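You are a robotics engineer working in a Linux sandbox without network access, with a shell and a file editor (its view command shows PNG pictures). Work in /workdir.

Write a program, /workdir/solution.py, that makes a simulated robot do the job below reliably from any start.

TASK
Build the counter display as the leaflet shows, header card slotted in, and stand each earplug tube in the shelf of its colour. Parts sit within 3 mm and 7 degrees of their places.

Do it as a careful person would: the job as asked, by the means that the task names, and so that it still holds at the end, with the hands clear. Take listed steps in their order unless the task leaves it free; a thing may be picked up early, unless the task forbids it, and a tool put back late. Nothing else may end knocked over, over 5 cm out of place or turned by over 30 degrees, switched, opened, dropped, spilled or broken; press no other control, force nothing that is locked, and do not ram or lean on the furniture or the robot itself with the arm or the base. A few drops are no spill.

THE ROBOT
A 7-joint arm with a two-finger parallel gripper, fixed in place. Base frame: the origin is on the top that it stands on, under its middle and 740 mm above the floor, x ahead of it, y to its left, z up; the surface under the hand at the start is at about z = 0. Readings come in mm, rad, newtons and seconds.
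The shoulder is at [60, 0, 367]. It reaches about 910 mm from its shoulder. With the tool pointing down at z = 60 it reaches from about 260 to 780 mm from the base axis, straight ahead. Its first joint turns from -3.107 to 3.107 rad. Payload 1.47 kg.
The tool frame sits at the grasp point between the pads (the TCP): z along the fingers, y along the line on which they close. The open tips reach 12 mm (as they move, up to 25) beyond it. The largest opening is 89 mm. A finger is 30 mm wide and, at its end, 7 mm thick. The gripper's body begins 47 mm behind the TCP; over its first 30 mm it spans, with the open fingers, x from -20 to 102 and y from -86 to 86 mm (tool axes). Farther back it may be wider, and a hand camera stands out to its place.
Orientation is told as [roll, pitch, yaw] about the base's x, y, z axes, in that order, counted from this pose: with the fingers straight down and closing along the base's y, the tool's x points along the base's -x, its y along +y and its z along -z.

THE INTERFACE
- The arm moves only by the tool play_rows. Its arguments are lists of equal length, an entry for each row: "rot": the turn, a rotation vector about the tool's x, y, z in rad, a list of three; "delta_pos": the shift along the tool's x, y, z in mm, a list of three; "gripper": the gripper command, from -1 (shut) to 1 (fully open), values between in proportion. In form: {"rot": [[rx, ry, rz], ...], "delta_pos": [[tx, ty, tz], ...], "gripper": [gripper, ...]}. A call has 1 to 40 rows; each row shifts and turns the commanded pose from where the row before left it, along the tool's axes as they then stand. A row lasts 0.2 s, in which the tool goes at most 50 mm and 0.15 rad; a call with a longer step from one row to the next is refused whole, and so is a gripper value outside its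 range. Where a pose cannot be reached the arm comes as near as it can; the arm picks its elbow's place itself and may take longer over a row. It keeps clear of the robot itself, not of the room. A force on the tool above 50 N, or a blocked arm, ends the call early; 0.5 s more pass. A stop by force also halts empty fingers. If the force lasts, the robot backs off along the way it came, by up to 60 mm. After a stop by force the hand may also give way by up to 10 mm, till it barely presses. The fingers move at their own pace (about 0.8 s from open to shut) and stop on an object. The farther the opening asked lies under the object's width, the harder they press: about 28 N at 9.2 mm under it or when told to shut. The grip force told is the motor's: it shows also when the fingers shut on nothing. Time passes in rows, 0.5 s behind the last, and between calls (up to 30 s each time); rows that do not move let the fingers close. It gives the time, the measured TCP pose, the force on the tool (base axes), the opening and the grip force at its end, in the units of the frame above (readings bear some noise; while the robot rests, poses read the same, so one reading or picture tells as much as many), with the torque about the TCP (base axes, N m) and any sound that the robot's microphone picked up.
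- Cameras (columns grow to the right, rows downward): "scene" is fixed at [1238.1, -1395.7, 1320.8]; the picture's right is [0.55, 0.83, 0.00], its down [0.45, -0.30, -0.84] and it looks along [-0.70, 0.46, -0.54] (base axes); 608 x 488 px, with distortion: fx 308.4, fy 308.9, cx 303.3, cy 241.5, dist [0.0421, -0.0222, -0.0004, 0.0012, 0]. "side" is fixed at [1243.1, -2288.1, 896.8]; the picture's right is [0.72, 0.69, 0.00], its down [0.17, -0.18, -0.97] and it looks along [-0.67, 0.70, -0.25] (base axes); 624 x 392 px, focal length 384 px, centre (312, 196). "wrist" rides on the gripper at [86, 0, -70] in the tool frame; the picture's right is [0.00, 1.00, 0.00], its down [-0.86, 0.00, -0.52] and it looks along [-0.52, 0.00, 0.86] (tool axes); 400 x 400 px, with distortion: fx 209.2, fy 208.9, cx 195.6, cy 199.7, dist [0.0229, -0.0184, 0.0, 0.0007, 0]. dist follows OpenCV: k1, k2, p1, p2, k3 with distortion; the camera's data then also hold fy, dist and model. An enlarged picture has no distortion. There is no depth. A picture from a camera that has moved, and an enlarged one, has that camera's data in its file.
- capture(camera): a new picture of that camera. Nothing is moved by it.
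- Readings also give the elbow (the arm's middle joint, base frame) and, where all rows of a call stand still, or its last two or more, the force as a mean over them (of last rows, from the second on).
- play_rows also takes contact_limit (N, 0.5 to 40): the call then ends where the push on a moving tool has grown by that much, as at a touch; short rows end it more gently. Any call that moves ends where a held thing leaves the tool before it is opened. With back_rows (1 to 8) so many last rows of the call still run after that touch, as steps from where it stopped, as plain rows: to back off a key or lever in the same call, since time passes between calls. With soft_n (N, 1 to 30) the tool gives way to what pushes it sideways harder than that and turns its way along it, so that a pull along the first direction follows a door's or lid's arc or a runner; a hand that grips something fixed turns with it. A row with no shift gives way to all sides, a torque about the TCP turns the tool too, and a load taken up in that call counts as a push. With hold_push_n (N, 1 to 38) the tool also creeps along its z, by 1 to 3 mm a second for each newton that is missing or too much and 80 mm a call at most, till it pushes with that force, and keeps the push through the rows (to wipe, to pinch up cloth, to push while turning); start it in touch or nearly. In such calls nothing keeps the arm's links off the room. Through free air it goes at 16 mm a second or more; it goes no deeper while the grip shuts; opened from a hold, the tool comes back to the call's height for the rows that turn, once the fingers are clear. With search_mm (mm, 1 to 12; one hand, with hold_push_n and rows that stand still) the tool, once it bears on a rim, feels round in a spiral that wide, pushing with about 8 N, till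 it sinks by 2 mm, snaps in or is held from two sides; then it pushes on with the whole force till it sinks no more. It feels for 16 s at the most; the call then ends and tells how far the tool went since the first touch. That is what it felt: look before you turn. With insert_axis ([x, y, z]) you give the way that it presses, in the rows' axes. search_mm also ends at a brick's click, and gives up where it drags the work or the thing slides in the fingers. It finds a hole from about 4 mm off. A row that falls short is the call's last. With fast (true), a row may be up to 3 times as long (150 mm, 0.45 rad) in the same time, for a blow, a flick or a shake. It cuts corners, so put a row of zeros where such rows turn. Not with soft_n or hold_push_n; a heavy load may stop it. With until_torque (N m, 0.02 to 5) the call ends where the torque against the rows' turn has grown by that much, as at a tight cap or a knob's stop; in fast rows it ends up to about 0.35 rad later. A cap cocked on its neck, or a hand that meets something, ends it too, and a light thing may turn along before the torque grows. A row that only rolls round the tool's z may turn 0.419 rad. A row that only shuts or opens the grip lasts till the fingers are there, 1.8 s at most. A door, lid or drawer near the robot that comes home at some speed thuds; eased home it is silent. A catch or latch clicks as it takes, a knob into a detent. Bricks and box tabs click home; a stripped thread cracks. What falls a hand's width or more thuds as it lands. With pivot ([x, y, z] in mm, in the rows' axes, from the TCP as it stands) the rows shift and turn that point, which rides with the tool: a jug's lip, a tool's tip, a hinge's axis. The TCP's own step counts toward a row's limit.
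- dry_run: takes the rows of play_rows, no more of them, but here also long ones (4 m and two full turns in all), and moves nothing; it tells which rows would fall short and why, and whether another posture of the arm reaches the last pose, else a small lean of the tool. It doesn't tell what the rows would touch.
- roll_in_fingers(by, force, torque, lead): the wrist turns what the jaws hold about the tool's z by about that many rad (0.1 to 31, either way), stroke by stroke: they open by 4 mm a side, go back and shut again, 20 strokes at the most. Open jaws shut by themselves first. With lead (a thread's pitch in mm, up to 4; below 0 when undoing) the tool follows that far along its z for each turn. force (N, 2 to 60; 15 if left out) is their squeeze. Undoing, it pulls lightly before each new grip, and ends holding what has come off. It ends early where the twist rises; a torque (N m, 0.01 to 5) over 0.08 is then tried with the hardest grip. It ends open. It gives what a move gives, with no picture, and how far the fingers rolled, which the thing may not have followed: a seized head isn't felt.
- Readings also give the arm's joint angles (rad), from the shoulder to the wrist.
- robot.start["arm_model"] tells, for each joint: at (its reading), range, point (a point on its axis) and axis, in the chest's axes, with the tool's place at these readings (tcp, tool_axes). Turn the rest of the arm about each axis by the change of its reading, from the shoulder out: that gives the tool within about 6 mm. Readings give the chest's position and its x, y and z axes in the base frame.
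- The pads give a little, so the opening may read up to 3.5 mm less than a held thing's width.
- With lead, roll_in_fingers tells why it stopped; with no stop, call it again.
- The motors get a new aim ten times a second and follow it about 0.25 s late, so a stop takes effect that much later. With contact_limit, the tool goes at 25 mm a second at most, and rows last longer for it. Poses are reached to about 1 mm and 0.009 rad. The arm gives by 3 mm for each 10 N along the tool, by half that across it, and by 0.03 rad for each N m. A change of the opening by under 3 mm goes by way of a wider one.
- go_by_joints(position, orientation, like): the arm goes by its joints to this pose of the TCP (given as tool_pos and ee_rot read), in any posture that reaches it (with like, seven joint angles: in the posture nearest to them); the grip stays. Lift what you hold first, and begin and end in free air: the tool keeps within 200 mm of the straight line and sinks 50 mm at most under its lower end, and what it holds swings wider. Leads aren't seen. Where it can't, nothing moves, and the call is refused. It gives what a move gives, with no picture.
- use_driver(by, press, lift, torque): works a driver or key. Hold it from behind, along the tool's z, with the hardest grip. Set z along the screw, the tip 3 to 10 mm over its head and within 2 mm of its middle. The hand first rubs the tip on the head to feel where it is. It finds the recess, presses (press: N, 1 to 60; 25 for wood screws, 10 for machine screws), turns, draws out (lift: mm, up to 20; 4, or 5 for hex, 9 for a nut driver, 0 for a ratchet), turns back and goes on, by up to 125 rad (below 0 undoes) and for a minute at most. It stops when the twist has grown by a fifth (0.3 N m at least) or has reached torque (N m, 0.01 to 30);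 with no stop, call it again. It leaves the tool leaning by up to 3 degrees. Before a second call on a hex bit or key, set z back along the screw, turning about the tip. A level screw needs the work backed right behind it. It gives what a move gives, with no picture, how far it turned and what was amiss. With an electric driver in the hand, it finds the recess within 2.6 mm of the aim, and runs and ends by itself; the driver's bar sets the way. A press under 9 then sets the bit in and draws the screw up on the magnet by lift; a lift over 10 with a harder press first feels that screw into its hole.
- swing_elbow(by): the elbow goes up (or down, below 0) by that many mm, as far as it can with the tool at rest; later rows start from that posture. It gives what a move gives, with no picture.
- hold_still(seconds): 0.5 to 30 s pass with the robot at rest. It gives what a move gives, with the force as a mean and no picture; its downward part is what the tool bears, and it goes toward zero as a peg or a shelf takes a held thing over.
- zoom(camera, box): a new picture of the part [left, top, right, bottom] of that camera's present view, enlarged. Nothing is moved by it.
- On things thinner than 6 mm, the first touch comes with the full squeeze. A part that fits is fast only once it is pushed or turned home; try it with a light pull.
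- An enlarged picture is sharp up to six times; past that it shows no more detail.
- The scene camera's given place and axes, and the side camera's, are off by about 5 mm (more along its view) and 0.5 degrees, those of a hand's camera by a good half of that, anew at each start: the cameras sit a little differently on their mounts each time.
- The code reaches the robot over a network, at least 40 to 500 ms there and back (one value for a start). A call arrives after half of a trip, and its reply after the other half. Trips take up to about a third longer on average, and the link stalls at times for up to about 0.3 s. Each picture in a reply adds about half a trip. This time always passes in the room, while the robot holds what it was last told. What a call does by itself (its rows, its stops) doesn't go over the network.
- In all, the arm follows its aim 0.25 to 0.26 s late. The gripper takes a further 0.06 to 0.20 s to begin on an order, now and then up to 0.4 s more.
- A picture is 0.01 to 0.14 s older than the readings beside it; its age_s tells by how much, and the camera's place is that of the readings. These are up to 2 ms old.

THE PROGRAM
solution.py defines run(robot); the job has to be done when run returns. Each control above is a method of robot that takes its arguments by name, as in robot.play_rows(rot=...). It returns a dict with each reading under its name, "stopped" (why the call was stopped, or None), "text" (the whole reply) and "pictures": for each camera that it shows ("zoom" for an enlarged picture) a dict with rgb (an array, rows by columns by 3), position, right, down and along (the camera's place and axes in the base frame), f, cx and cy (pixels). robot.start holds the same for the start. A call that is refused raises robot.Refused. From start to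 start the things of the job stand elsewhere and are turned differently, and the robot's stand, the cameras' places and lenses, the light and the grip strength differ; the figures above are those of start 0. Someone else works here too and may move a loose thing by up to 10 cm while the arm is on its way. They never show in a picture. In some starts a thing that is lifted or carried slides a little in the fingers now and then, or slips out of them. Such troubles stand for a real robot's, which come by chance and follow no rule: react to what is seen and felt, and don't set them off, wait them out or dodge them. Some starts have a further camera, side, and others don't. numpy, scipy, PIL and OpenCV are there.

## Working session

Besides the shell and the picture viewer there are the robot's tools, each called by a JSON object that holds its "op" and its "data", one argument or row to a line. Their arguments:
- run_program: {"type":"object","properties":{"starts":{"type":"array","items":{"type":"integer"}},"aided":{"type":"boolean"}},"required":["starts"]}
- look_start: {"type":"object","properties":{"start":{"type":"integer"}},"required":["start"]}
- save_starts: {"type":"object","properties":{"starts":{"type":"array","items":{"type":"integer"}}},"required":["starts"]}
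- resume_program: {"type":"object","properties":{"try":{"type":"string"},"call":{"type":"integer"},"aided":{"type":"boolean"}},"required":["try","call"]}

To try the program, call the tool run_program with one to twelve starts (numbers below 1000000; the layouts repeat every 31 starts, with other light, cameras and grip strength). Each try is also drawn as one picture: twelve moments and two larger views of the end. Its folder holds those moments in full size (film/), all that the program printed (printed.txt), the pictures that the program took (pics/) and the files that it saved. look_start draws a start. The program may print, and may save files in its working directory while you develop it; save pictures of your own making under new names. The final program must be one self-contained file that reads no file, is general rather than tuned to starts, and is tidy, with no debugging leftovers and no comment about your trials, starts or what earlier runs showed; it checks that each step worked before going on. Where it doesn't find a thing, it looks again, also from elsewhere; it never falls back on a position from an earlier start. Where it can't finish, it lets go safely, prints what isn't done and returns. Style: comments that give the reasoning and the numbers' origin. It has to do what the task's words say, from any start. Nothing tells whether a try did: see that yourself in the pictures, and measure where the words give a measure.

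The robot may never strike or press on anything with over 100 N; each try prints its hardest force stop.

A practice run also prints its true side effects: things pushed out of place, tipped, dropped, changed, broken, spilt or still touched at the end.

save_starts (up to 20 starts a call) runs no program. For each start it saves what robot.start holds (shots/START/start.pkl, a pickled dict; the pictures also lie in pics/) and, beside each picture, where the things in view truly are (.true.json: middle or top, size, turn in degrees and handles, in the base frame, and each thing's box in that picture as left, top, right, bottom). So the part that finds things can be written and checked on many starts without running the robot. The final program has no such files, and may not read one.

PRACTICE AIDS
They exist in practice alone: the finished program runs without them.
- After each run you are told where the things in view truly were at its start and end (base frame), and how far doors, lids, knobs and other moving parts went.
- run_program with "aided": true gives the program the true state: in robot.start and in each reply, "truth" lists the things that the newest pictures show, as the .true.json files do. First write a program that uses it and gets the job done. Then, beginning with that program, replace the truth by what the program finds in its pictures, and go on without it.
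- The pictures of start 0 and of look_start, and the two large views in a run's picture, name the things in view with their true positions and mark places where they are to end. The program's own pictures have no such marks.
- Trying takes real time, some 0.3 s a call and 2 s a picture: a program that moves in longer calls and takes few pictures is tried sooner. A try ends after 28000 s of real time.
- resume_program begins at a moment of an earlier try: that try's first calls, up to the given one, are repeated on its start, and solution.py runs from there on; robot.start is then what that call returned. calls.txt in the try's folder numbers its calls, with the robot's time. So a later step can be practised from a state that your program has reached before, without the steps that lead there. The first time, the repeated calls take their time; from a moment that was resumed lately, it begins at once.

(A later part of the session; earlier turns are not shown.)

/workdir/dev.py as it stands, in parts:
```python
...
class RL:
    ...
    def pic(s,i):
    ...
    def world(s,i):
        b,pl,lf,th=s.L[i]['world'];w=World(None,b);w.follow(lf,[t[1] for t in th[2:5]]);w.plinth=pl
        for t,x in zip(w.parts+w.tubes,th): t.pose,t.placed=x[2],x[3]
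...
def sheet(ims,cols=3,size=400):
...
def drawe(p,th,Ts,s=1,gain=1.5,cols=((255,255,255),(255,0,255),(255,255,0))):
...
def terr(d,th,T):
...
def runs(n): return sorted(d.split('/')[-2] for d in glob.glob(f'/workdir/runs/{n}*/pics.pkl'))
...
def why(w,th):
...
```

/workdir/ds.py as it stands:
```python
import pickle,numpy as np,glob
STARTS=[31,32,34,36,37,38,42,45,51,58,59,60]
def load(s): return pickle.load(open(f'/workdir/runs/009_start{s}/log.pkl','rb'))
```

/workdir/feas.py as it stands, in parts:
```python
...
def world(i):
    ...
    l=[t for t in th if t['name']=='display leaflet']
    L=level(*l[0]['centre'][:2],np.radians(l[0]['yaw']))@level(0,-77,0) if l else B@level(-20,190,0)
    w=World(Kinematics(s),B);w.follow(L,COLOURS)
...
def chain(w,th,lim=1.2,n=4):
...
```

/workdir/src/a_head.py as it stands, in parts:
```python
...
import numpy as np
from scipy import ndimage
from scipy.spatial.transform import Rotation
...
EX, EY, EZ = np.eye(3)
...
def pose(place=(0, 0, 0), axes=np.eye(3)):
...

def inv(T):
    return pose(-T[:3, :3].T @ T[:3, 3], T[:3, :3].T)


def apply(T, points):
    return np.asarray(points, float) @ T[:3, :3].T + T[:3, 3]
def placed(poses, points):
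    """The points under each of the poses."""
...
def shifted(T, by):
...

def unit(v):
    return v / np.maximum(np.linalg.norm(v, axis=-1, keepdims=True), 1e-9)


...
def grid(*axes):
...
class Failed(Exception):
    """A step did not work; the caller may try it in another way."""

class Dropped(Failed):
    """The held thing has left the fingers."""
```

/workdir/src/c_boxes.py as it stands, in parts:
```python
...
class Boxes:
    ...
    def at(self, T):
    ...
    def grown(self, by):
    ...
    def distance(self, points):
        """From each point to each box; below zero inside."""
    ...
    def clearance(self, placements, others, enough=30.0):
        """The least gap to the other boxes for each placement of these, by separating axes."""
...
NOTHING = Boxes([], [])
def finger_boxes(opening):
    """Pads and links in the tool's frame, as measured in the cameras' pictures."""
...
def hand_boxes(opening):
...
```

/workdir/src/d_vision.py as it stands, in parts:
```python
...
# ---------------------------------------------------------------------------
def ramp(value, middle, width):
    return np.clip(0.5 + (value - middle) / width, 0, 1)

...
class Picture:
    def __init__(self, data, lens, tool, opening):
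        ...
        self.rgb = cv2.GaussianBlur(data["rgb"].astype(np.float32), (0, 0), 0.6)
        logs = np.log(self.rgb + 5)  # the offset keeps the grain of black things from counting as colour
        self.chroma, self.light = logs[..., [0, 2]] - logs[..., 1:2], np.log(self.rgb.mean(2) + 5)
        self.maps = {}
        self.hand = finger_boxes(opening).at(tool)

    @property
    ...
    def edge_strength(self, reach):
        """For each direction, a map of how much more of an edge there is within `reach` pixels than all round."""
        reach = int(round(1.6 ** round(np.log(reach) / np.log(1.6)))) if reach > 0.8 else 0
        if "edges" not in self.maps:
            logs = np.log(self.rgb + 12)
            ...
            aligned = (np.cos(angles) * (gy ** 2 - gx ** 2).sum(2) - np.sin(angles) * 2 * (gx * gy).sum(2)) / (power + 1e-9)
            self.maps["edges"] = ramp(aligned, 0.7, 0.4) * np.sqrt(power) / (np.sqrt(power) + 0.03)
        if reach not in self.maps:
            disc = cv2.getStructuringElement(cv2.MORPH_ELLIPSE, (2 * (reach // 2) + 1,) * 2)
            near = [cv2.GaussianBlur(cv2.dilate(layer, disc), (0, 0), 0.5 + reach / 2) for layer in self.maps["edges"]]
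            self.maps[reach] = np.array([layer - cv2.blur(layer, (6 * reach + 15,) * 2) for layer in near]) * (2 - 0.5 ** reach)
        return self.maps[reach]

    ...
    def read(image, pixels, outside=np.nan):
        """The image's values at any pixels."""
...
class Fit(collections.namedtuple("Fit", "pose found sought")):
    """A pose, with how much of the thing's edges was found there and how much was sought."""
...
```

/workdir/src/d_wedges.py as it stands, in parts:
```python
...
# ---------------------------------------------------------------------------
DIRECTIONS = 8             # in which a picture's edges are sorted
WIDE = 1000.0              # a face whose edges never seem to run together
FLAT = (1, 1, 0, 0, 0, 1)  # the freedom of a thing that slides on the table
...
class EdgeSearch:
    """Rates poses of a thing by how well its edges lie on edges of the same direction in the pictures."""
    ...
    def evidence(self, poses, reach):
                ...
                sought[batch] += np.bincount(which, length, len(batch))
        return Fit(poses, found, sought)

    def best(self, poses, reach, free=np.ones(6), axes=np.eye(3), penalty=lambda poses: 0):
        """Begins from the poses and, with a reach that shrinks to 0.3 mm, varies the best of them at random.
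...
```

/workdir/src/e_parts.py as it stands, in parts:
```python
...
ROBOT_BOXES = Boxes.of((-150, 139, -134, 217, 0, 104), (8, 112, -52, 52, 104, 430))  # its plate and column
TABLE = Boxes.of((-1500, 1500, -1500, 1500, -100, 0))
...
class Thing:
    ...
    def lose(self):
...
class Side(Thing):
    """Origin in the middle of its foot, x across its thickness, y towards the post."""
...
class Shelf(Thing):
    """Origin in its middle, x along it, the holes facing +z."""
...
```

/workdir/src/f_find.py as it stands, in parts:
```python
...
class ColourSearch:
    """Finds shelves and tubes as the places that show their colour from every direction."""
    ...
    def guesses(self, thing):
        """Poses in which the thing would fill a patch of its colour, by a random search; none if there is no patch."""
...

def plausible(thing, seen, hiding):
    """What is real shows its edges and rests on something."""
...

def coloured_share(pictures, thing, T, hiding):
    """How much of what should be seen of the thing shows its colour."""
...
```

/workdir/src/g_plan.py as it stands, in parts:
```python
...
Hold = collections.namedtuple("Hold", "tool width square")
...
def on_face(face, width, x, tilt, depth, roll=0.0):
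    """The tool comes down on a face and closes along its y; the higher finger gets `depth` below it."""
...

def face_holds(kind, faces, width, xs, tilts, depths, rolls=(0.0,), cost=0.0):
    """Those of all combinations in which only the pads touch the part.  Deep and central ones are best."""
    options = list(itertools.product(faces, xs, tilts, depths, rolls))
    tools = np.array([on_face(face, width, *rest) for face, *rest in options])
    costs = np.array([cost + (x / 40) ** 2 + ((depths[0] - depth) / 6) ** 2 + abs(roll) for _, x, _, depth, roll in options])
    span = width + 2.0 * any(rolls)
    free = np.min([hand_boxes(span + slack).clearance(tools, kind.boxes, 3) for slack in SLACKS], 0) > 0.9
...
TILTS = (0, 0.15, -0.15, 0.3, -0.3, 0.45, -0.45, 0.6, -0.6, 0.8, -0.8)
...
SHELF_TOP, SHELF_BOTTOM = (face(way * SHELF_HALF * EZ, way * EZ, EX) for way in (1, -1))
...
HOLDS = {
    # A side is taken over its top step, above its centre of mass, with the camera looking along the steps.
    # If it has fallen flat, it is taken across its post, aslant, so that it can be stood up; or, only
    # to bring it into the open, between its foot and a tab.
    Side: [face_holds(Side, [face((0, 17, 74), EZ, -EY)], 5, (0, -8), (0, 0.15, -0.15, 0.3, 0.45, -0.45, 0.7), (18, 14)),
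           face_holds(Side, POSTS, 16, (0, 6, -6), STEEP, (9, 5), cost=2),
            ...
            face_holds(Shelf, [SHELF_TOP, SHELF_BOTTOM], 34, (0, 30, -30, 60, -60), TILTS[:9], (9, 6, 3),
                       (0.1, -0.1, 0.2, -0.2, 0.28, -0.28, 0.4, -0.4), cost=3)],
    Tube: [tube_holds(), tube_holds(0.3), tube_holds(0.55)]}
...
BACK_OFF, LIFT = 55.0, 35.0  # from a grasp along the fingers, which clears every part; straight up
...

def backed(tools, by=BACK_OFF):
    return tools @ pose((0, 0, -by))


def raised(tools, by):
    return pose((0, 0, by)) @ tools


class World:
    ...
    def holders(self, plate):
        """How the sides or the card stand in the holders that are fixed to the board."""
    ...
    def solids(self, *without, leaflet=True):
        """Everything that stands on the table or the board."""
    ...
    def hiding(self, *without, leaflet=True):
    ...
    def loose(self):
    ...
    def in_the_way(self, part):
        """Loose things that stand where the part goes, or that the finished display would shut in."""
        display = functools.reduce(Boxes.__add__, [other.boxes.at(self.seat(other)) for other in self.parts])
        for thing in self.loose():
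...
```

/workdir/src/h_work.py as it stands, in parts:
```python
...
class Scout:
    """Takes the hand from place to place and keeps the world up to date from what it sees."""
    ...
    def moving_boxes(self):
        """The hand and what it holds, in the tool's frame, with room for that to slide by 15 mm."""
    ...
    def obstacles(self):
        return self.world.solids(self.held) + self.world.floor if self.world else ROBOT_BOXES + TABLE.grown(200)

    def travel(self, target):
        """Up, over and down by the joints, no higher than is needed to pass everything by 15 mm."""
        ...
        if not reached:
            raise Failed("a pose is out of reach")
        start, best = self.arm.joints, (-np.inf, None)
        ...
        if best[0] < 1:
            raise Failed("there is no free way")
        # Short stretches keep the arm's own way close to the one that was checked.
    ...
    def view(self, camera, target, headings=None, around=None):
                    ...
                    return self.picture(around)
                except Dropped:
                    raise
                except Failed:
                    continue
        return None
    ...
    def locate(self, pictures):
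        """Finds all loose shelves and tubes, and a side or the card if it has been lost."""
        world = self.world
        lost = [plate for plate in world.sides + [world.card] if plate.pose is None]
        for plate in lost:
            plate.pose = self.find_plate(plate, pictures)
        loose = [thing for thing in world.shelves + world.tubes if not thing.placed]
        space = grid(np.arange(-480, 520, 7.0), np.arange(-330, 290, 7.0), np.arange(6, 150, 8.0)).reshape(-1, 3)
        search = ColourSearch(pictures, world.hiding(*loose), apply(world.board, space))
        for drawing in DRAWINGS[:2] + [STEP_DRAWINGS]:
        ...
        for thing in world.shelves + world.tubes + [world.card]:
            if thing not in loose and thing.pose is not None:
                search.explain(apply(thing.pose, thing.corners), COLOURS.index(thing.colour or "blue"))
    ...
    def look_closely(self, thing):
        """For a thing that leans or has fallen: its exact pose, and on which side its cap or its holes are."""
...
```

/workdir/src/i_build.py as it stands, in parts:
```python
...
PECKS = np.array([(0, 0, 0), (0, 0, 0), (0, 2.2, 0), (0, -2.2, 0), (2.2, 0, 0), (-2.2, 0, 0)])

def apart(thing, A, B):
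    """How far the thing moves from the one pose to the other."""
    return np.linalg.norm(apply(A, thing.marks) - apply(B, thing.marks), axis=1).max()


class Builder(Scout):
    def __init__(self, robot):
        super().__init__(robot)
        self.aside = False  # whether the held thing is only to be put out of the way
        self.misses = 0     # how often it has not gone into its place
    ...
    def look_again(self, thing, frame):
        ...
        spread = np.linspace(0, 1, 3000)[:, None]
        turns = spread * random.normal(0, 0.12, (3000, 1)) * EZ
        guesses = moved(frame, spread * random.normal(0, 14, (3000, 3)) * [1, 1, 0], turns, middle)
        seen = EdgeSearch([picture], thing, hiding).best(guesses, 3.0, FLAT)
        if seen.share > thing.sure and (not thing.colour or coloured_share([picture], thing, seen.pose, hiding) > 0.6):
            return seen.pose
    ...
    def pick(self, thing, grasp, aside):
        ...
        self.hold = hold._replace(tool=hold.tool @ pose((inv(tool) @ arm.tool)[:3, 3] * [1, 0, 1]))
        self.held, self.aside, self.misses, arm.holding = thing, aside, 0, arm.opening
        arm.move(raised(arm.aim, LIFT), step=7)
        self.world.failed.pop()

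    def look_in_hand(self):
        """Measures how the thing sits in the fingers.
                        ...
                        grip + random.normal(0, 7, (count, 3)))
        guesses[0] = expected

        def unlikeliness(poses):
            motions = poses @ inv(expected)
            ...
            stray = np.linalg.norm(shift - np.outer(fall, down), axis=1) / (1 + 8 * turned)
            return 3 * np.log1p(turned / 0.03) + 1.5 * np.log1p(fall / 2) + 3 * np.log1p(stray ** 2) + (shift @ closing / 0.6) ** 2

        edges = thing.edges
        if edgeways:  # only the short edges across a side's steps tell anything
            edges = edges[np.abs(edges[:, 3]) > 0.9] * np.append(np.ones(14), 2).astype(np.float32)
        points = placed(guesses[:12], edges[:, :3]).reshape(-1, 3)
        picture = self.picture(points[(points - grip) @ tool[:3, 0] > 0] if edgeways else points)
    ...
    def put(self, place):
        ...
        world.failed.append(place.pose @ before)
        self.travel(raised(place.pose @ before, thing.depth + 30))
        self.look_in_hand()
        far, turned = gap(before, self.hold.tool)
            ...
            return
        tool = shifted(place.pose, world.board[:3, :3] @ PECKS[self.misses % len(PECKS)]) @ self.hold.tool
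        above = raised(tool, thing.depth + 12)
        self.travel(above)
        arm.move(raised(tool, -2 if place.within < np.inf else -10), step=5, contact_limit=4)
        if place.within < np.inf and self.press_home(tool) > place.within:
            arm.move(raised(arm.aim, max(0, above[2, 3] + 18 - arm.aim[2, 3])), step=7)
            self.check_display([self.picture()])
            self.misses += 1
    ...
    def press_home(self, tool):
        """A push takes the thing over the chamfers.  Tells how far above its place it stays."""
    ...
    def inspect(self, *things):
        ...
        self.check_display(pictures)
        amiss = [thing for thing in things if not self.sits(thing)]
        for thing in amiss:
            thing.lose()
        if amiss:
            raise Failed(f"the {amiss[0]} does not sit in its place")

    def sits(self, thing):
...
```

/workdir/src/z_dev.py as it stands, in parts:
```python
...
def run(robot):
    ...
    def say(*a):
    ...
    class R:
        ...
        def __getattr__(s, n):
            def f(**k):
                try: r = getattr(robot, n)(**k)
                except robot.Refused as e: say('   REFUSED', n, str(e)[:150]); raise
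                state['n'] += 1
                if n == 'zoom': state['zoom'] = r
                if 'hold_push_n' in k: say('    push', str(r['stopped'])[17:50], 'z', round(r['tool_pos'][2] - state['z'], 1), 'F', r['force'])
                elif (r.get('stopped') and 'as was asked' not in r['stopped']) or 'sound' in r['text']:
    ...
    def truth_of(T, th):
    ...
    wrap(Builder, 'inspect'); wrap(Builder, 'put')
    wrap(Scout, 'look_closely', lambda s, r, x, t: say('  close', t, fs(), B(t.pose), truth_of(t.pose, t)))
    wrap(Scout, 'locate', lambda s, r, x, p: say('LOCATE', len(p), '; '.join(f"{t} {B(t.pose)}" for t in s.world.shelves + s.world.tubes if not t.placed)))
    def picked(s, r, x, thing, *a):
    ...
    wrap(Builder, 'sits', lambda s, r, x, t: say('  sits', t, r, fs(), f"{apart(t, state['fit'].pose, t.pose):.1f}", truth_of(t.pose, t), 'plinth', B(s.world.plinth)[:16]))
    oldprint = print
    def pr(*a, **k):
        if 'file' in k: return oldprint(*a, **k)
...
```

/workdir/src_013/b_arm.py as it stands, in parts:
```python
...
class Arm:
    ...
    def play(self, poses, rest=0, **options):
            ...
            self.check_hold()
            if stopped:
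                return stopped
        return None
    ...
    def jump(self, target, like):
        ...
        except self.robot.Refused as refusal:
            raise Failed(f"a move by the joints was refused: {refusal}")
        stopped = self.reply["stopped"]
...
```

View /workdir/v/a.png

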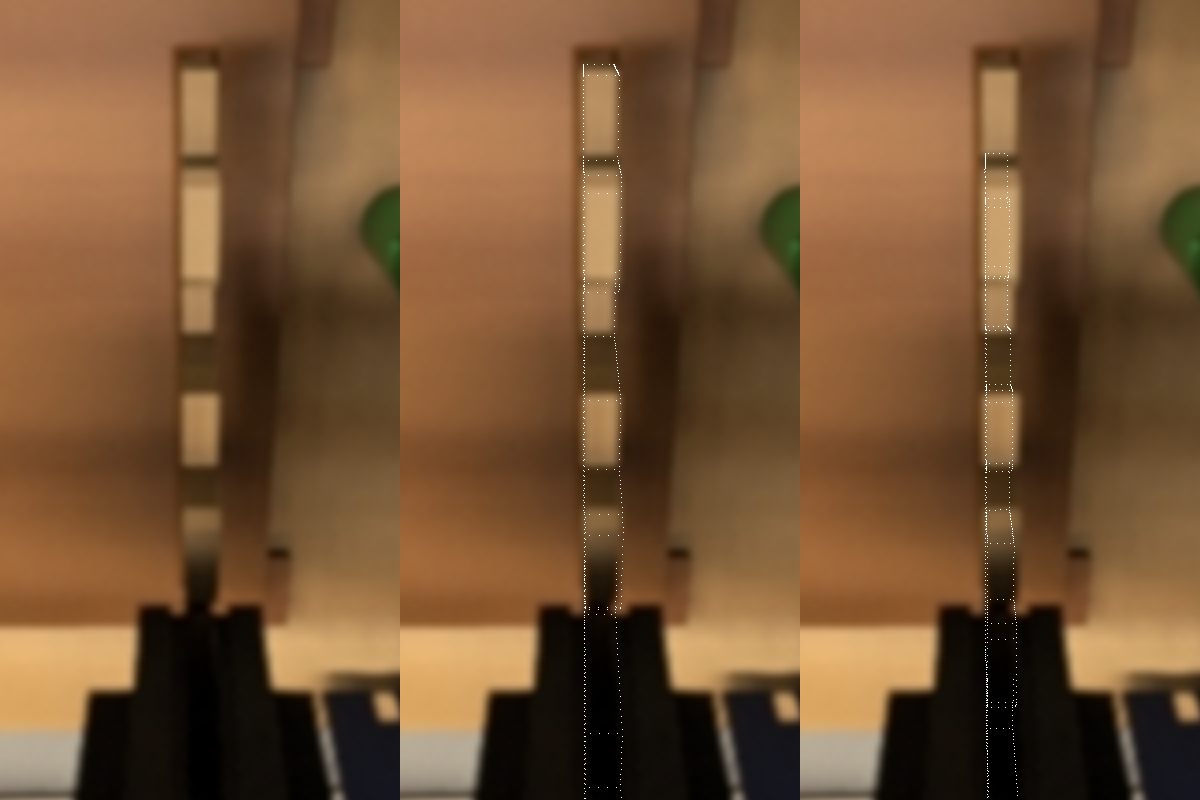

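```bash
cd /workdir && cat > t.py <<'E'
from dev import *
r=RL('014_start99');w=r.world(27)
th=w.shelves[1];print(th, inv(w.board)@th.pose, (inv(w.board)@w.leaflet)[:3,3])
why(w,th)
sheet([drawe(r.pic(i),th,[th.pose],gain=1.6) for i in (36,37,38)])
for s in w.parts: 
    if s is not th and s.placed: s.pose=None
why(w,th)
E
python3 t.py
```

```text
green shelf [[  1.    -0.    -0.    11.42]
 [  0.     0.85   0.52 147.41]
 [  0.    -0.52   0.85  14.89]
 [  0.     0.     0.     1.  ]] [ -4.98 176.44   0.01]Traceback (most recent call last):
  File "/workdir/t.py", line 4, in <module>
    why(w,th)
    ~~~^^^^^^
  File "/workdir/dev.py", line 104, in why
    ok=np.all([w.kinematics.inverse(P)[1] for P in (tools,backed(tools),raised(tools,LIFT))],0)
               ^^^^^^^^^^^^^^^^^^^^
AttributeError: 'NoneType' object has no attribute 'inverse'
```

```bash
cd /workdir && sed -i 's/w=World(None,b)/w=World(KIN,b)/' dev.py && python3 t.py
```

```text
green shelf [[  1.    -0.    -0.    11.42]
 [  0.     0.85   0.52 147.41]
 [  0.    -0.52   0.85  14.89]
 [  0.     0.     0.     1.  ]] [ -4.98 176.44   0.01]
  w 34 room -26.8 0 0 [];  w 15 room -25.4 0 0 [];  w 34 room -6.3 0 0 [];
  w 34 room -26.8 0 0 [];  w 15 room -25.4 0 0 [];  w 34 room -6.3 0 0 [];
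```

View /workdir/v/a.png

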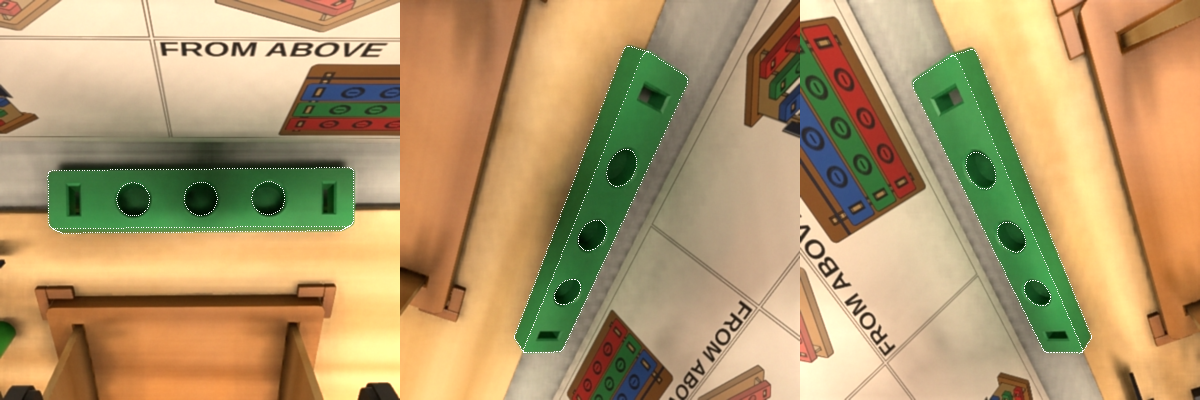

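```bash
cd /workdir && python3 - <<'E'
import re
def sub(f,a,b,n=1):
    s=open('src/'+f).read();assert s.count(a)>=1,(f,a);open('src/'+f,'w').write(s.replace(a,b) if n==0 else s.replace(a,b,n))
sub('a_head.py','''def inv(T):
    return pose(-T[:3, :3].T @ T[:3, 3], T[:3, :3].T)


''','')
sub('a_head.py','from scipy import ndimage','from numpy.linalg import inv\nfrom scipy import ndimage')
sub('d_vision.py','''        """For each direction, a map of how much more of an edge there is within `reach` pixels than all round."""''',
'''        """For each direction, a map of how much more of an edge there is within `reach` pixels than all round.

        The maps are kept in bytes, with FULL_EDGE for a perfect edge, since there are many of them."""''')
sub('d_vision.py','''            self.maps["edges"] = ramp(aligned, 0.7, 0.4) * np.sqrt(power) / (np.sqrt(power) + 0.03)
''','''            strength = ramp(aligned, 0.7, 0.4) * np.sqrt(power) / (np.sqrt(power) + 0.03)
            self.maps["edges"] = np.rint(FULL_EDGE * strength).astype(np.uint8)
''')
sub('d_vision.py','''            near = [cv2.GaussianBlur(cv2.dilate(layer, disc), (0, 0), 0.5 + reach / 2) for layer in self.maps["edges"]]
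            self.maps[reach] = np.array([layer - cv2.blur(layer, (6 * reach + 15,) * 2) for layer in near]) * (2 - 0.5 ** reach)
''','''            near = [cv2.GaussianBlur(cv2.dilate(layer, disc).astype(np.float32), (0, 0), 0.5 + reach / 2)
                    for layer in self.maps["edges"]]
            above = np.array([layer - cv2.blur(layer, (6 * reach + 15,) * 2) for layer in near])
            self.maps[reach] = np.rint(above * (2 - 0.5 ** reach)).astype(np.int8)
''')
sub('d_vision.py','''def ramp(value''','''DIRECTIONS, FULL_EDGE = 8, 63  # in which a picture's edges are sorted; the strength of a perfect one


def ramp(value''')
sub('d_wedges.py','''DIRECTIONS = 8             # in which a picture's edges are sorted
''','')
sub('d_wedges.py','return Fit(poses, found, sought)','return Fit(poses, found / FULL_EDGE, sought)')
sub('d_vision.py','''        logs = np.log(self.rgb + 5)  # the offset keeps the grain of black things from counting as colour
        self.chroma, self.light = logs[..., [0, 2]] - logs[..., 1:2], np.log(self.rgb.mean(2) + 5)
        self.maps = {}
        self.hand = finger_boxes(opening).at(tool)
''','''        self.light, self.maps = np.log(self.rgb.mean(2) + 5), {}
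        self.hand = finger_boxes(opening).at(tool)

    @property
    def chroma(self):
        logs = np.log(self.rgb + 5)  # the offset keeps the grain of black things from counting as colour
        return logs[..., [0, 2]] - logs[..., 1:2]
''')
E
python3 t.py
cat > t2.py <<'E'
from dev import *
# all logged side-in-hand pictures
out=[]
for run in runs('01'):
    r=RL(run);first=None
    for i,d in enumerate(r.L):
        if d.get('held') in (0,1) and d.get('hold') is not None and 'in_hand' in d['tag'] and d['truth']:
            if first is None or first[0]!=d['held']: first=(d['held'],d['hold'])
            e=dict(d);e['hold']=first[1];out.append((run,i,e))
pickle.dump(out,open('v/sides.pkl','wb'));print(len(out),sorted({o[0] for o in out}))
E
python3 t2.py
```

```text
import 101 94 0.7
pics 139 139 0.8
board 169 164 2.1
leaflet 216 193 2.6
locate 362 348 25.2
[('dark', 640), ('red', 640), ('green', 640), ('blue', 640), ('edges', 1280), (3, 1280), (2, 1280), (1, 1280), (0, 1280), (4, 1280)]
[[226.9, 28.0, 18.6], [226.4, 97.9, 18.6], [227.1, -41.8, 18.6], [350.6, -117.1, 23.6], [350.4, 39.1, 23.6], [-208.5, -40.8, 34.5]]
freed 362 267 25.2
plan 362 267 27.0
43 ['012_start105', '013_start100', '013_start104', '013_start107', '013_start112', '013_start120', '013_start121', '013_start122', '013_start94', '013_start96', '013_start98', '013_start99', '014_start105', '014_start117', '014_start121', '014_start96', '014_start98', '014_start99']
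```

```bash
cd /workdir && python3 - <<'E'
def sub(f,a,b,n=1):
    s=open('src/'+f).read();assert s.count(a)>=1,(f,a);open('src/'+f,'w').write(s.replace(a,b,n))
sub('i_build.py','''            return 3 * np.log1p(turned / 0.03) + 1.5 * np.log1p(fall / 2) + 3 * np.log1p(stray ** 2) + (shift @ closing / 0.6) ** 2
''','''            outside = np.maximum(thing.boxes.distance(placed(inv(poses), pads)).min((1, 2)), 0)
            return (3 * np.log1p(turned / 0.03) + 1.5 * np.log1p(fall / 2) + 3 * np.log1p(stray ** 2)
                    + (shift @ closing / 0.6) ** 2 + outside ** 2)
''')
sub('i_build.py','''        guesses[0] = expected
''','''        guesses[0] = expected
        pads = apply(tool, grid((-14, -5, 5, 14), [0], tip_reach(self.hold.width) - np.array([0, 15]))).reshape(-1, 3)
''')
sub('i_build.py','''        if edgeways:  # only the short edges across a side's steps tell anything
            edges = edges[np.abs(edges[:, 3]) > 0.9] * np.append(np.ones(14), 2).astype(np.float32)
''','''        if edgeways:  # the short edges across a side's steps tell the most
            edges = edges.copy()
            edges[:, 14] *= np.where(np.abs(edges[:, 3]) > 0.9, WS, WL)
''')
E
cat > t2.py <<'E'
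from dev import *
S=pickle.load(open('v/sides.pkl','rb'))
class A: pass
def one(d):
    r=RL.__new__(RL);r.L=[d];p=r.pic(0)
    b=Builder.__new__(Builder);b.arm=A();b.arm.tool=d['tool'];b.arm.opening=d['opening'];b.world=A();b.world.card=None
    b.held=Side();b.hold=Hold(d['hold'],5,True);b.picture=lambda a:p
    b.look_in_hand();T=d['tool']@inv(b.hold.tool)
    e,t,tt=terr(d,b.held,T);e0=terr(d,b.held,d['tool']@inv(d['hold']))[0]
    return np.linalg.norm(e),abs(t-tt),np.linalg.norm(e0)
for WS,WL in eval(sys.argv[1]):
    t0=time.time();R=np.array([one(d) for _,_,d in S])
    print(WS,WL,round(time.time()-t0),'med %.1f'%np.median(R[:,0]),[(S[k][0][:3]+S[k][0][9:],S[k][1],*R[k].round(1).tolist()) for k in range(len(S)) if R[k,0]>1.9 or R[k,1]>1.6 or R[k,2]>2.5],flush=True)
E
python3 t2.py "[(2,0),(2,1)]" > o0.txt & python3 t2.py "[(2,.5),(3,1)]" > o1.txt; wait; cat o0.txt o1.txt
```

```text
Traceback (most recent call last):
  File "/workdir/t2.py", line 12, in <module>
    t0=time.time();R=np.array([one(d) for _,_,d in S])
                               ~~~^^^
  File "/workdir/t2.py", line 8, in one
    b.look_in_hand();T=d['tool']@inv(b.hold.tool)
    ~~~~~~~~~~~~~~^^
  File "/workdir/src/i_build.py", line 100, in look_in_hand
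    edges[:, 14] *= np.where(np.abs(edges[:, 3]) > 0.9, WS, WL)
                                                        ^^
NameError: name 'WS' is not defined
Traceback (most recent call last):
  File "/workdir/t2.py", line 12, in <module>
    t0=time.time();R=np.array([one(d) for _,_,d in S])
                               ~~~^^^
  File "/workdir/t2.py", line 8, in one
    b.look_in_hand();T=d['tool']@inv(b.hold.tool)
    ~~~~~~~~~~~~~~^^
  File "/workdir/src/i_build.py", line 100, in look_in_hand
    edges[:, 14] *= np.where(np.abs(edges[:, 3]) > 0.9, WS, WL)
                                                        ^^
NameError: name 'WS' is not defined
```

```bash
cd /workdir && sed -i 's/^    t0=time.time();R=/    import dev;dev.WS,dev.WL=WS,WL;t0=time.time();R=/' t2.py; python3 t2.py "[(2,0),(2,1)]" > o0.txt & python3 t2.py "[(2,.5),(3,1)]" > o1.txt; wait; cat o0.txt o1.txt
```

```text
2 0 41 med 0.6 [('013107', 17, 1.3, 0.5, 4.2), ('013112', 17, 0.7, 0.1, 19.4), ('013112', 19, 0.6, 0.8, 18.5), ('013112', 21, 0.4, 0.5, 16.3), ('013112', 23, 0.5, 0.7, 15.2), ('014121', 24, 2.4, 2.0, 26.0), ('014121', 25, 1.4, 0.1, 26.0)]
2 1 42 med 0.6 [('013107', 17, 0.8, 0.2, 4.2), ('013112', 17, 1.1, 0.1, 19.4), ('013112', 19, 4.3, 1.7, 18.5), ('013112', 21, 0.5, 0.4, 16.3), ('013112', 23, 0.8, 0.7, 15.2), ('013121', 17, 2.5, 1.0, 0.9), ('013122', 18, 23.0, 3.8, 0.2), ('014105', 18, 1.3, 1.6, 1.0), ('014117', 20, 2.5, 1.6, 0.7), ('014117', 21, 2.3, 2.1, 0.7), ('014121', 24, 2.2, 1.9, 26.0), ('014121', 25, 6.1, 2.7, 26.0)]
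2 0.5 40 med 0.6 [('013107', 17, 1.1, 0.3, 4.2), ('013112', 17, 1.0, 0.1, 19.4), ('013112', 19, 1.1, 0.7, 18.5), ('013112', 21, 0.4, 0.7, 16.3), ('013112', 23, 0.9, 0.7, 15.2), ('014105', 18, 1.4, 1.7, 1.0), ('014121', 24, 2.4, 1.9, 26.0), ('014121', 25, 3.9, 2.8, 26.0)]
3 1 42 med 0.6 [('013107', 17, 0.9, 0.2, 4.2), ('013112', 17, 1.1, 0.3, 19.4), ('013112', 19, 3.4, 1.8, 18.5), ('013112', 21, 0.5, 0.4, 16.3), ('013112', 23, 0.9, 0.8, 15.2), ('014117', 15, 28.3, 2.4, 0.4), ('014117', 20, 2.3, 1.4, 0.7), ('014117', 21, 2.4, 2.0, 0.7), ('014121', 24, 1.1, 0.9, 26.0), ('014121', 25, 4.5, 2.8, 26.0)]
```

```bash
cd /workdir && python3 - <<'E'
def sub(f,a,b,n=1):
    s=open('src/'+f).read();assert s.count(a)>=1,(f,a);open('src/'+f,'w').write(s.replace(a,b,n))
sub('i_build.py','''        if edgeways:  # the short edges across a side's steps tell the most
            edges = edges.copy()
            edges[:, 14] *= np.where(np.abs(edges[:, 3]) > 0.9, WS, WL)
''','''        if edgeways:  # only the short edges across a side's steps tell anything
            edges = edges[np.abs(edges[:, 3]) > 0.9] * np.append(np.ones(14), 2).astype(np.float32)
''')
E
cat > t.py <<'E'
from dev import *
r=RL('014_start121')
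w=r.world(66);c=w.card
ims=[drawe(r.pic(i),c,[c.pose],gain=1.6) for i in (63,64,65)]
c.colour='blue';c.inside=grid(np.linspace(-88,88,9),[0],(18,45,74)).reshape(-1,3)
print('true close',coloured_share([r.pic(i) for i in (63,64,65)],c,c.pose,w.hiding(c)),'overview',coloured_share([r.pic(i) for i in range(55,63)],c,c.pose,w.hiding(c)))
for i in (63,64,65): print(coloured_share([r.pic(i)],c,c.pose,w.hiding(c)))
T=r.world(159).card.pose
print('false',coloured_share([r.pic(i) for i in (156,157,158)],c,T,w.hiding(c)))
ims+=[drawe(r.pic(i),c,[T],gain=1.6) for i in (156,157,158)]
sheet(ims)
r=RL('014_start117');w=r.world(46);s=w.sides[0];s.colour='wood'
s.inside=np.array([(0,y,z) for y in np.linspace(-58,58,7) for z in (7,18,42,66,90,) if s.boxes.distance(np.array([0,y,z])).min()<0])
print(len(s.inside))
for run in runs('014'):
  r=RL(run);w=r.world(15)
  print(run,[round(coloured_share([r.pic(i) for i in range(3,11)],s,T,w.hiding(*w.sides)),2) for T in w.holders(s)],round(coloured_share([r.pic(i) for i in range(3,11)],c,w.holders(w.card)[0],w.hiding(w.card)),2))
E
python3 t.py
```

```text
true close 0.41667942941924674 overview 0.28632307889168723
0.5349722261782046
0.34824607990406176
0.3668199821754738
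false 0.0
23
014_start105 [np.float64(0.98), np.float64(0.95)] 0.21
014_start117 [np.float64(1.0), np.float64(0.94)] 0.23
014_start121 [np.float64(0.98), np.float64(0.97)] 0.13
014_start96 [np.float64(1.0), np.float64(1.0)] 0.18
014_start98 [np.float64(0.99), np.float64(0.97)] 0.28
014_start99 [np.float64(1.0), np.float64(0.99)] 0.15
```

View /workdir/v/a.png

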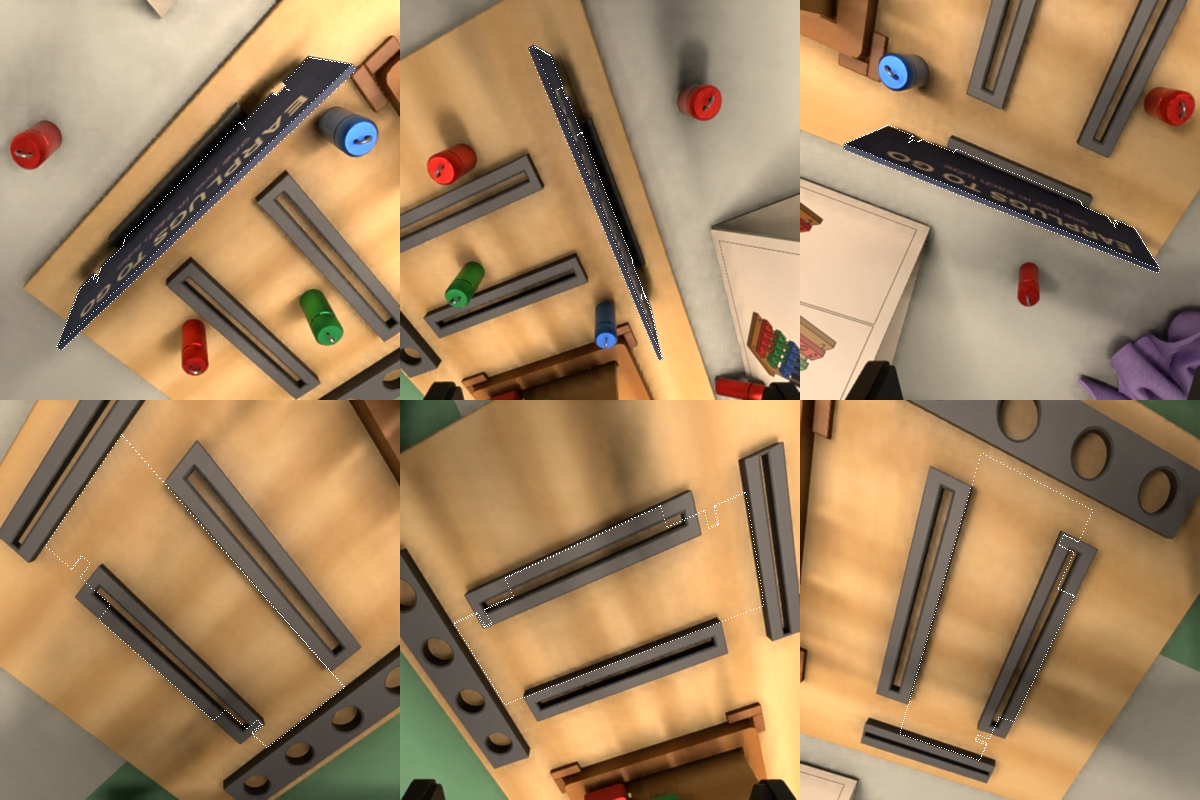

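```bash
cd /workdir && cat > sub.py <<'E'
def sub(f,a,b,n=1):
    s=open('/workdir/src/'+f).read();assert s.count(a)>=1,(f,a);open('/workdir/src/'+f,'w').write(s.replace(a,b,n))
E
python3 - <<'E'
from sub import sub
sub('a_head.py','''class Dropped(Failed):''','''class NoWay(Failed):
    """The hand can't get to a pose; it has touched nothing."""


class Dropped(Failed):''')
sub('b_arm.py','raise Failed(f"a move by the joints was refused','raise NoWay(f"a move by the joints was refused')
sub('b_arm.py','''        if stopped:
            raise Failed(f"a move was stopped''','''        if stopped:  # up, away from whatever was met
            self.move(raised(self.aim, 100), contact_limit=10)
            raise Failed(f"a move was stopped''')
sub('g_plan.py','''def backed(tools, by=BACK_OFF):
    return tools @ pose((0, 0, -by))


def raised(tools, by):
    return pose((0, 0, by)) @ tools
''','''def backed(tools, by=BACK_OFF):
    return tools @ pose((0, 0, -by))
''')
sub('a_head.py','''def unit(v)''','''def raised(poses, by):
    return pose((0, 0, by)) @ poses


def unit(v)''')
sub('h_work.py','raise Failed("a pose is out of reach")','raise NoWay("a pose is out of reach")')
sub('h_work.py','raise Failed("there is no free way")','raise NoWay("there is no free way")')
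sub('h_work.py','''                except Dropped:
                    raise
                except Failed:
''','''                except NoWay:
''')
sub('h_work.py','''        return self.world.solids(self.held) + self.world.floor if self.world else ROBOT_BOXES + TABLE.grown(200)
''','''        """Before the board is known, anything may stand on the table; a lost part may still be where it was."""
        if not self.world:
            return ROBOT_BOXES + TABLE.grown(200)
        lost = [part.boxes.at(part.last) for part in self.world.parts if part.pose is None and part.last is not None]
        return sum(lost, self.world.solids(self.held) + self.world.floor)
''')
sub('g_plan.py','display = functools.reduce(Boxes.__add__, [other.boxes.at(self.seat(other)) for other in self.parts])','display = sum((other.boxes.at(self.seat(other)) for other in self.parts), NOTHING)')
sub('h_work.py','''        """Finds all loose shelves and tubes, and a side or the card if it has been lost."""
        world = self.world
''','''        """Finds the loose shelves and tubes that are not where they were, and a side or the card if it has been lost."""
        world = self.world
        for thing in world.loose():
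            if not still_there(pictures, thing, world.hiding(thing)):
                thing.lose()
''')
sub('h_work.py','''        loose = [thing for thing in world.shelves + world.tubes if not thing.placed]
        space''','''        loose = [thing for thing in world.shelves + world.tubes if thing.pose is None]
        space''')
sub('h_work.py','ColourSearch(pictures, world.hiding(*loose),','ColourSearch(pictures, world.hiding(),')
sub('h_work.py','if thing not in loose and thing.pose is not None:','if thing.pose is not None:')
open('src/f_find.py','a').write('')
sub('f_find.py','''def coloured_share(''','''def still_there(pictures, thing, hiding):
    seen = EdgeSearch(pictures, thing, hiding).best(thing.pose, 2.5, FLAT)
    return (seen.share > 0.7 * thing.sure and apart(thing, seen.pose, thing.pose) < 3
            and coloured_share(pictures, thing, seen.pose, hiding) > 0.6)


def coloured_share(''')
sub('i_build.py','''def apart(thing, A, B):
    """How far the thing moves from the one pose to the other."""
    return np.linalg.norm(apply(A, thing.marks) - apply(B, thing.marks), axis=1).max()


''','')
sub('f_find.py','''def plausible(''','''def apart(thing, A, B):
    """How far the thing moves from the one pose to the other."""
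    return np.linalg.norm(apply(A, thing.marks) - apply(B, thing.marks), axis=1).max()


def plausible(''')
sub('i_build.py','''        turns = spread * random.normal(0, 0.12, (3000, 1)) * EZ
''','''        turns = spread * random.normal(0, 0.12, (3000, 1)) * EZ
        if isinstance(thing, Tube) and frame[2, 2] > 0.99:  # an upright tube looks the same however it is turned
            turns *= 0
''')
sub('i_build.py','''        self.held, self.aside, self.misses, arm.holding = thing, aside, 0, arm.opening
        arm.move(raised(arm.aim, LIFT), step=7)
''','''        self.held, self.grasped, self.aside, self.misses, arm.holding = thing, self.hold, aside, 0, arm.opening
        heights = np.arange(LIFT, 140, 20)
        clear = self.moving_boxes().clearance([raised(arm.aim, h) for h in heights], self.obstacles(), 3) > 2
        arm.move(raised(arm.aim, heights[clear.argmax()]), step=7)
''')
sub('i_build.py','''        self.aside = False  # whether''','''        self.grasped = None  # how the held thing sat in the fingers when they closed
        self.aside = False  # whether''')
sub('i_build.py','''        self.travel(raised(place.pose @ before, thing.depth + 30))
''','''        peck = world.board[:3, :3] @ PECKS[self.misses % len(PECKS)]
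        self.travel(shifted(place.pose @ before, 3 * peck + (thing.depth + 30) * EZ))
''')
sub('i_build.py','''        tool = shifted(place.pose, world.board[:3, :3] @ PECKS[self.misses % len(PECKS)]) @ self.hold.tool
''','''        tool = shifted(place.pose @ self.hold.tool, peck)
''')
sub('i_build.py','''        arm.move(raised(tool, -2 if place.within < np.inf else -10), step=5, contact_limit=4)
        if place.within < np.inf and self.press_home(tool) > place.within:
            arm.move(raised(arm.aim, max(0, above[2, 3] + 18 - arm.aim[2, 3])), step=7)
''','''        touched = arm.move(raised(tool, -10), step=5, contact_limit=4)
        if place.within < np.inf and not (touched and -6 < self.press_home(tool) < place.within):
            if arm.tool[2, 3] < tool[2, 3]:  # it hangs higher than the picture seemed to show
                self.hold = self.grasped
            arm.move(raised(arm.aim, max(0, above[2, 3] + 18 - arm.aim[2, 3])), step=7)
''')
sub('i_build.py','''        amiss = [thing for thing in things if not self.sits(thing)]
        for thing in amiss:
            thing.lose()
        if amiss:
            raise Failed(f"the {amiss[0]} does not sit in its place")
''','''        for thing in [thing for thing in things if not self.sits(thing)]:
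            seat = thing.pose
            self.look_closely(thing)
            if thing.pose is None or apart(thing, thing.pose, seat) > 4:
                thing.placed = False
            else:
                thing.pose = seat
        if amiss := [thing for thing in things if not thing.placed]:
            raise Failed(f"the {amiss[0]} does not sit in its place")
''')
E
grep -n "contact_limit\|stopped" runs/014_start105/log.txt | head -3; grep -h " home" runs/014*/log.txt | awk '{print $3}' | sort -n | tr '\n' ' '
```

```text
-2.8 -1.3 -1.3 -1.2 -1.2 -1.1 -1.0 -1.0 -1.0 -1.0 -0.9 -0.9 -0.6 -0.4 -0.4 -0.4 -0.4 -0.3 -0.3 -0.3 -0.3 -0.3 -0.3 -0.3 -0.2 -0.2 -0.2 -0.2 -0.2 -0.2 -0.2 -0.2 -0.2 -0.2 -0.2 -0.2 -0.2 -0.1 -0.0 -0.0 -0.0 -0.0 0.0 0.0 0.1 0.1 0.1 0.1 0.2 0.6 0.7 0.9 1.0 1.3 1.3 4.0 6.7 7.2 8.0 8.2 8.6 9.0 9.1 9.4 9.5 10.4 13.0 17.2 18.3 
```

```bash
cd /workdir && sed -i 's/touched = arm.move(raised(tool, -10), step=5, contact_limit=4)/touched = arm.move(raised(tool, -10), step=3, contact_limit=4)/' src/i_build.py && cat > t.py <<'E'
from dev import *
r=RL('014_start99');w=r.world(27)
th=w.shelves[1];solids=w.solids(th)
res=[]
for roll,off,depth,tilt,x in itertools.product(np.arange(-.8,.81,.08),np.arange(-12,12.1,2),(3,5,7),(0,),(0,)):
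    tool=on_face(SHELF_TOP,34,x,tilt,depth,roll)@pose((0,off,0))
    for op in range(38,70,2):
        if hand_boxes(op).clearance([tool],Shelf.boxes,3)[0]>1.5: break
    else: continue
    T=th.pose@tool
    if T[2,2]>-.9: continue
    room=min(hand_boxes(g).clearance([raised(P,2)],solids,8)[0] for P,g in ((T,34),(T,op),(backed(T,25),op),(backed(T),op),(raised(T,LIFT),34)))
    h=min(hand_boxes(g).clearance([T],w.floor+solids,3)[0] for g in (34,op))
    res.append((min(room-1.5,h+.5),room,h,roll,off,depth,op))
for x in sorted(res,reverse=True)[:14]: print(np.round(x,2))
E
python3 t.py
```

```text
[ 3.42  6.79  2.92 -0.48 10.    3.   60.  ]
[ 3.28  5.72  2.78 -0.48  8.    3.   58.  ]
[ 3.14  4.65  2.64 -0.48  6.    3.   56.  ]
[ 3.07  4.57  3.   -0.48 12.    3.   64.  ]
[ 1.93  3.43  2.43 -0.48  4.    3.   52.  ]
[ 1.72  4.56  1.22 -0.48 10.    5.   66.  ]
[ 1.58  4.34  1.08 -0.48  8.    5.   62.  ]
[ 1.43  3.98  0.93 -0.48  6.    5.   58.  ]
[ 1.29  3.48  0.79 -0.48  4.    5.   54.  ]
[ 1.12  2.62  1.36 -0.48 12.    5.   68.  ]
[ 0.32  2.76 -0.18 -0.56 -4.    3.   44.  ]
[ 0.3   5.15 -0.2  -0.56 -2.    3.   42.  ]
[ 0.28  5.47 -0.22 -0.56  0.    3.   46.  ]
[ 0.26  5.76 -0.24 -0.56  2.    3.   50.  ]
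```

```bash
cd /workdir && python3 - <<'E'
from sub import sub
sub('g_plan.py','''def face_holds(kind, faces, width, xs, tilts, depths, rolls=(0.0,), cost=0.0):
    """Those of all combinations in which only the pads touch the part.  Deep and central ones are best."""
''','''def face_holds(kind, faces, width, xs, tilts, depths, rolls=(0.0,), cost=0.0, offset=0.0):
    """Those of all combinations in which only the pads touch the part.  Deep and central ones are best.

    With an offset the hand keeps that far to the side to which it is rolled, and the pads draw the part over."""
''')
sub('g_plan.py','''    tools = np.array([on_face(face, width, *rest) for face, *rest in options])
''','''    tools = np.array([on_face(face, width, *rest) @ pose(-offset * np.sign(rest[-1]) * EY) for face, *rest in options])
''')
sub('g_plan.py','span = width + 2.0 * any(rolls)','span = width + 2.0 * any(rolls) + 2.4 * offset')
sub('g_plan.py','''(0.1, -0.1, 0.2, -0.2, 0.28, -0.28, 0.4, -0.4), cost=3)],''','''(0.1, -0.1, 0.2, -0.2, 0.28, -0.28, 0.4, -0.4), cost=3),
            face_holds(Shelf, [SHELF_TOP, SHELF_BOTTOM], 34, (0, 30, -30), TILTS[:5], (7, 5, 3),
                       (0.2, -0.2, 0.3, -0.3, 0.4, -0.4, 0.48, -0.48, 0.56, -0.56), cost=5, offset=6)],''')
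sub('z_dev.py',"say('   REFUSED', n, str(e)[:150])","say('   REFUSED', n, str(e)[:20], np.round(state['b'].arm.joints, 2).tolist(), np.round(k.get('like', 0), 2).tolist(), np.round(state['b'].arm.tool[:3,3]), np.round(k.get('position', 0)))")
sub('z_dev.py',"                state['n'] += 1\n","                state['n'] += 1\n                if r.get('t', 0) > 2000: raise RuntimeError('too long')\n")
sub('z_dev.py',"    oldprint = print\n","""    oldlocate = Scout.locate
    def locked(s, p):
        import fcntl, os
        while True:
            for k in range(3):
                fd = os.open(f'/tmp/locate{k}.lock', os.O_CREAT | os.O_RDWR, 0o666)
                try: fcntl.flock(fd, fcntl.LOCK_EX | (fcntl.LOCK_NB if k < 2 else 0)); break
                except OSError: os.close(fd)
            break
        state['fd'] = fd
        try: return oldlocate(s, p)
        finally: unlock()
    def unlock():
        import os
        if state.get('fd') is not None: os.close(state.pop('fd'))
    Scout.locate = locked
    oldprint = print
""")
sub('z_dev.py',"truth_of(t.pose, t)))\n    wrap(Scout, 'locate'","truth_of(t.pose, t)))\n    wrap(Scout, 'locate'")
E
sed -i 's/B@level(-20,190,0)/B@level(0,174,0)/' feas.py
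cat > t.py <<'E'
from dev import *
from feas import chain
r=RL('014_start99');w=r.world(27)
print([len(h.tools) for h in HOLDS[Shelf]])
print(chain(w,w.shelves[1]))
# still_there
for run,i0,i1 in (('014_start121',29,37),('014_start96',37,45),('014_start99',28,36)):
    r=RL(run);w=r.world(i0);P=[r.pic(i) for i in range(i0,i1)];o=[];t0=time.time()
    for th in w.loose():
        seen = EdgeSearch(P, th, w.hiding(th)).best(th.pose, 2.5, FLAT)
        o.append(f"{type(th).__name__[0]}{seen.share:.2f}/{apart(th,seen.pose,th.pose):.1f}/{coloured_share(P, th, seen.pose, w.hiding(th)):.1f}")
    print(run,r.L[i0]['tag'],r.L[i1-1]['tag'],' '.join(o),round(time.time()-t0))
E
python3 t.py; (python3 feas.py $(seq 0 15) > o0.txt & python3 feas.py $(seq 16 30) > o1.txt; wait; grep -h "NONE\|LOOP" o0.txt o1.txt | cut -c1-400)
```

```text
[300, 82, 140, 1940, 840]
(['green shelf [ 6 142 38] l0.27 c12.0 o58>S [250 107 42] l0.30 6s'], True)
014_start121 survey survey S0.44/0.8/1.0 S0.45/1.0/1.0 T0.49/0.1/1.0 T0.49/0.7/1.0 T0.43/1.9/0.8 T0.50/0.7/0.9 T0.32/0.5/1.0 T0.39/0.6/0.9 T0.31/1.2/1.0 T0.45/0.2/1.0 T0.46/0.9/1.0 3
014_start96 survey survey S0.43/1.4/0.9 S0.43/1.5/1.0 T0.48/1.6/1.0 T0.32/1.4/1.0 T0.49/0.5/0.7 T0.45/0.9/0.8 T0.31/1.7/0.9 T0.43/1.0/0.9 T0.46/1.0/1.0 T0.36/1.2/1.0 T0.28/0.8/1.0 3
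014_start99 survey survey S0.45/0.8/1.0 T0.44/0.7/1.0 T0.49/0.1/1.0 T0.39/0.5/0.8 T0.42/0.9/0.9 T0.51/0.8/0.9 T0.39/0.3/0.9 T0.41/0.5/1.0 T0.48/1.3/0.9 T0.53/0.9/1.0 3
Still running in the background as job /tmp/bash_jobs.1000/3885679196e6 (pid 10872).
```

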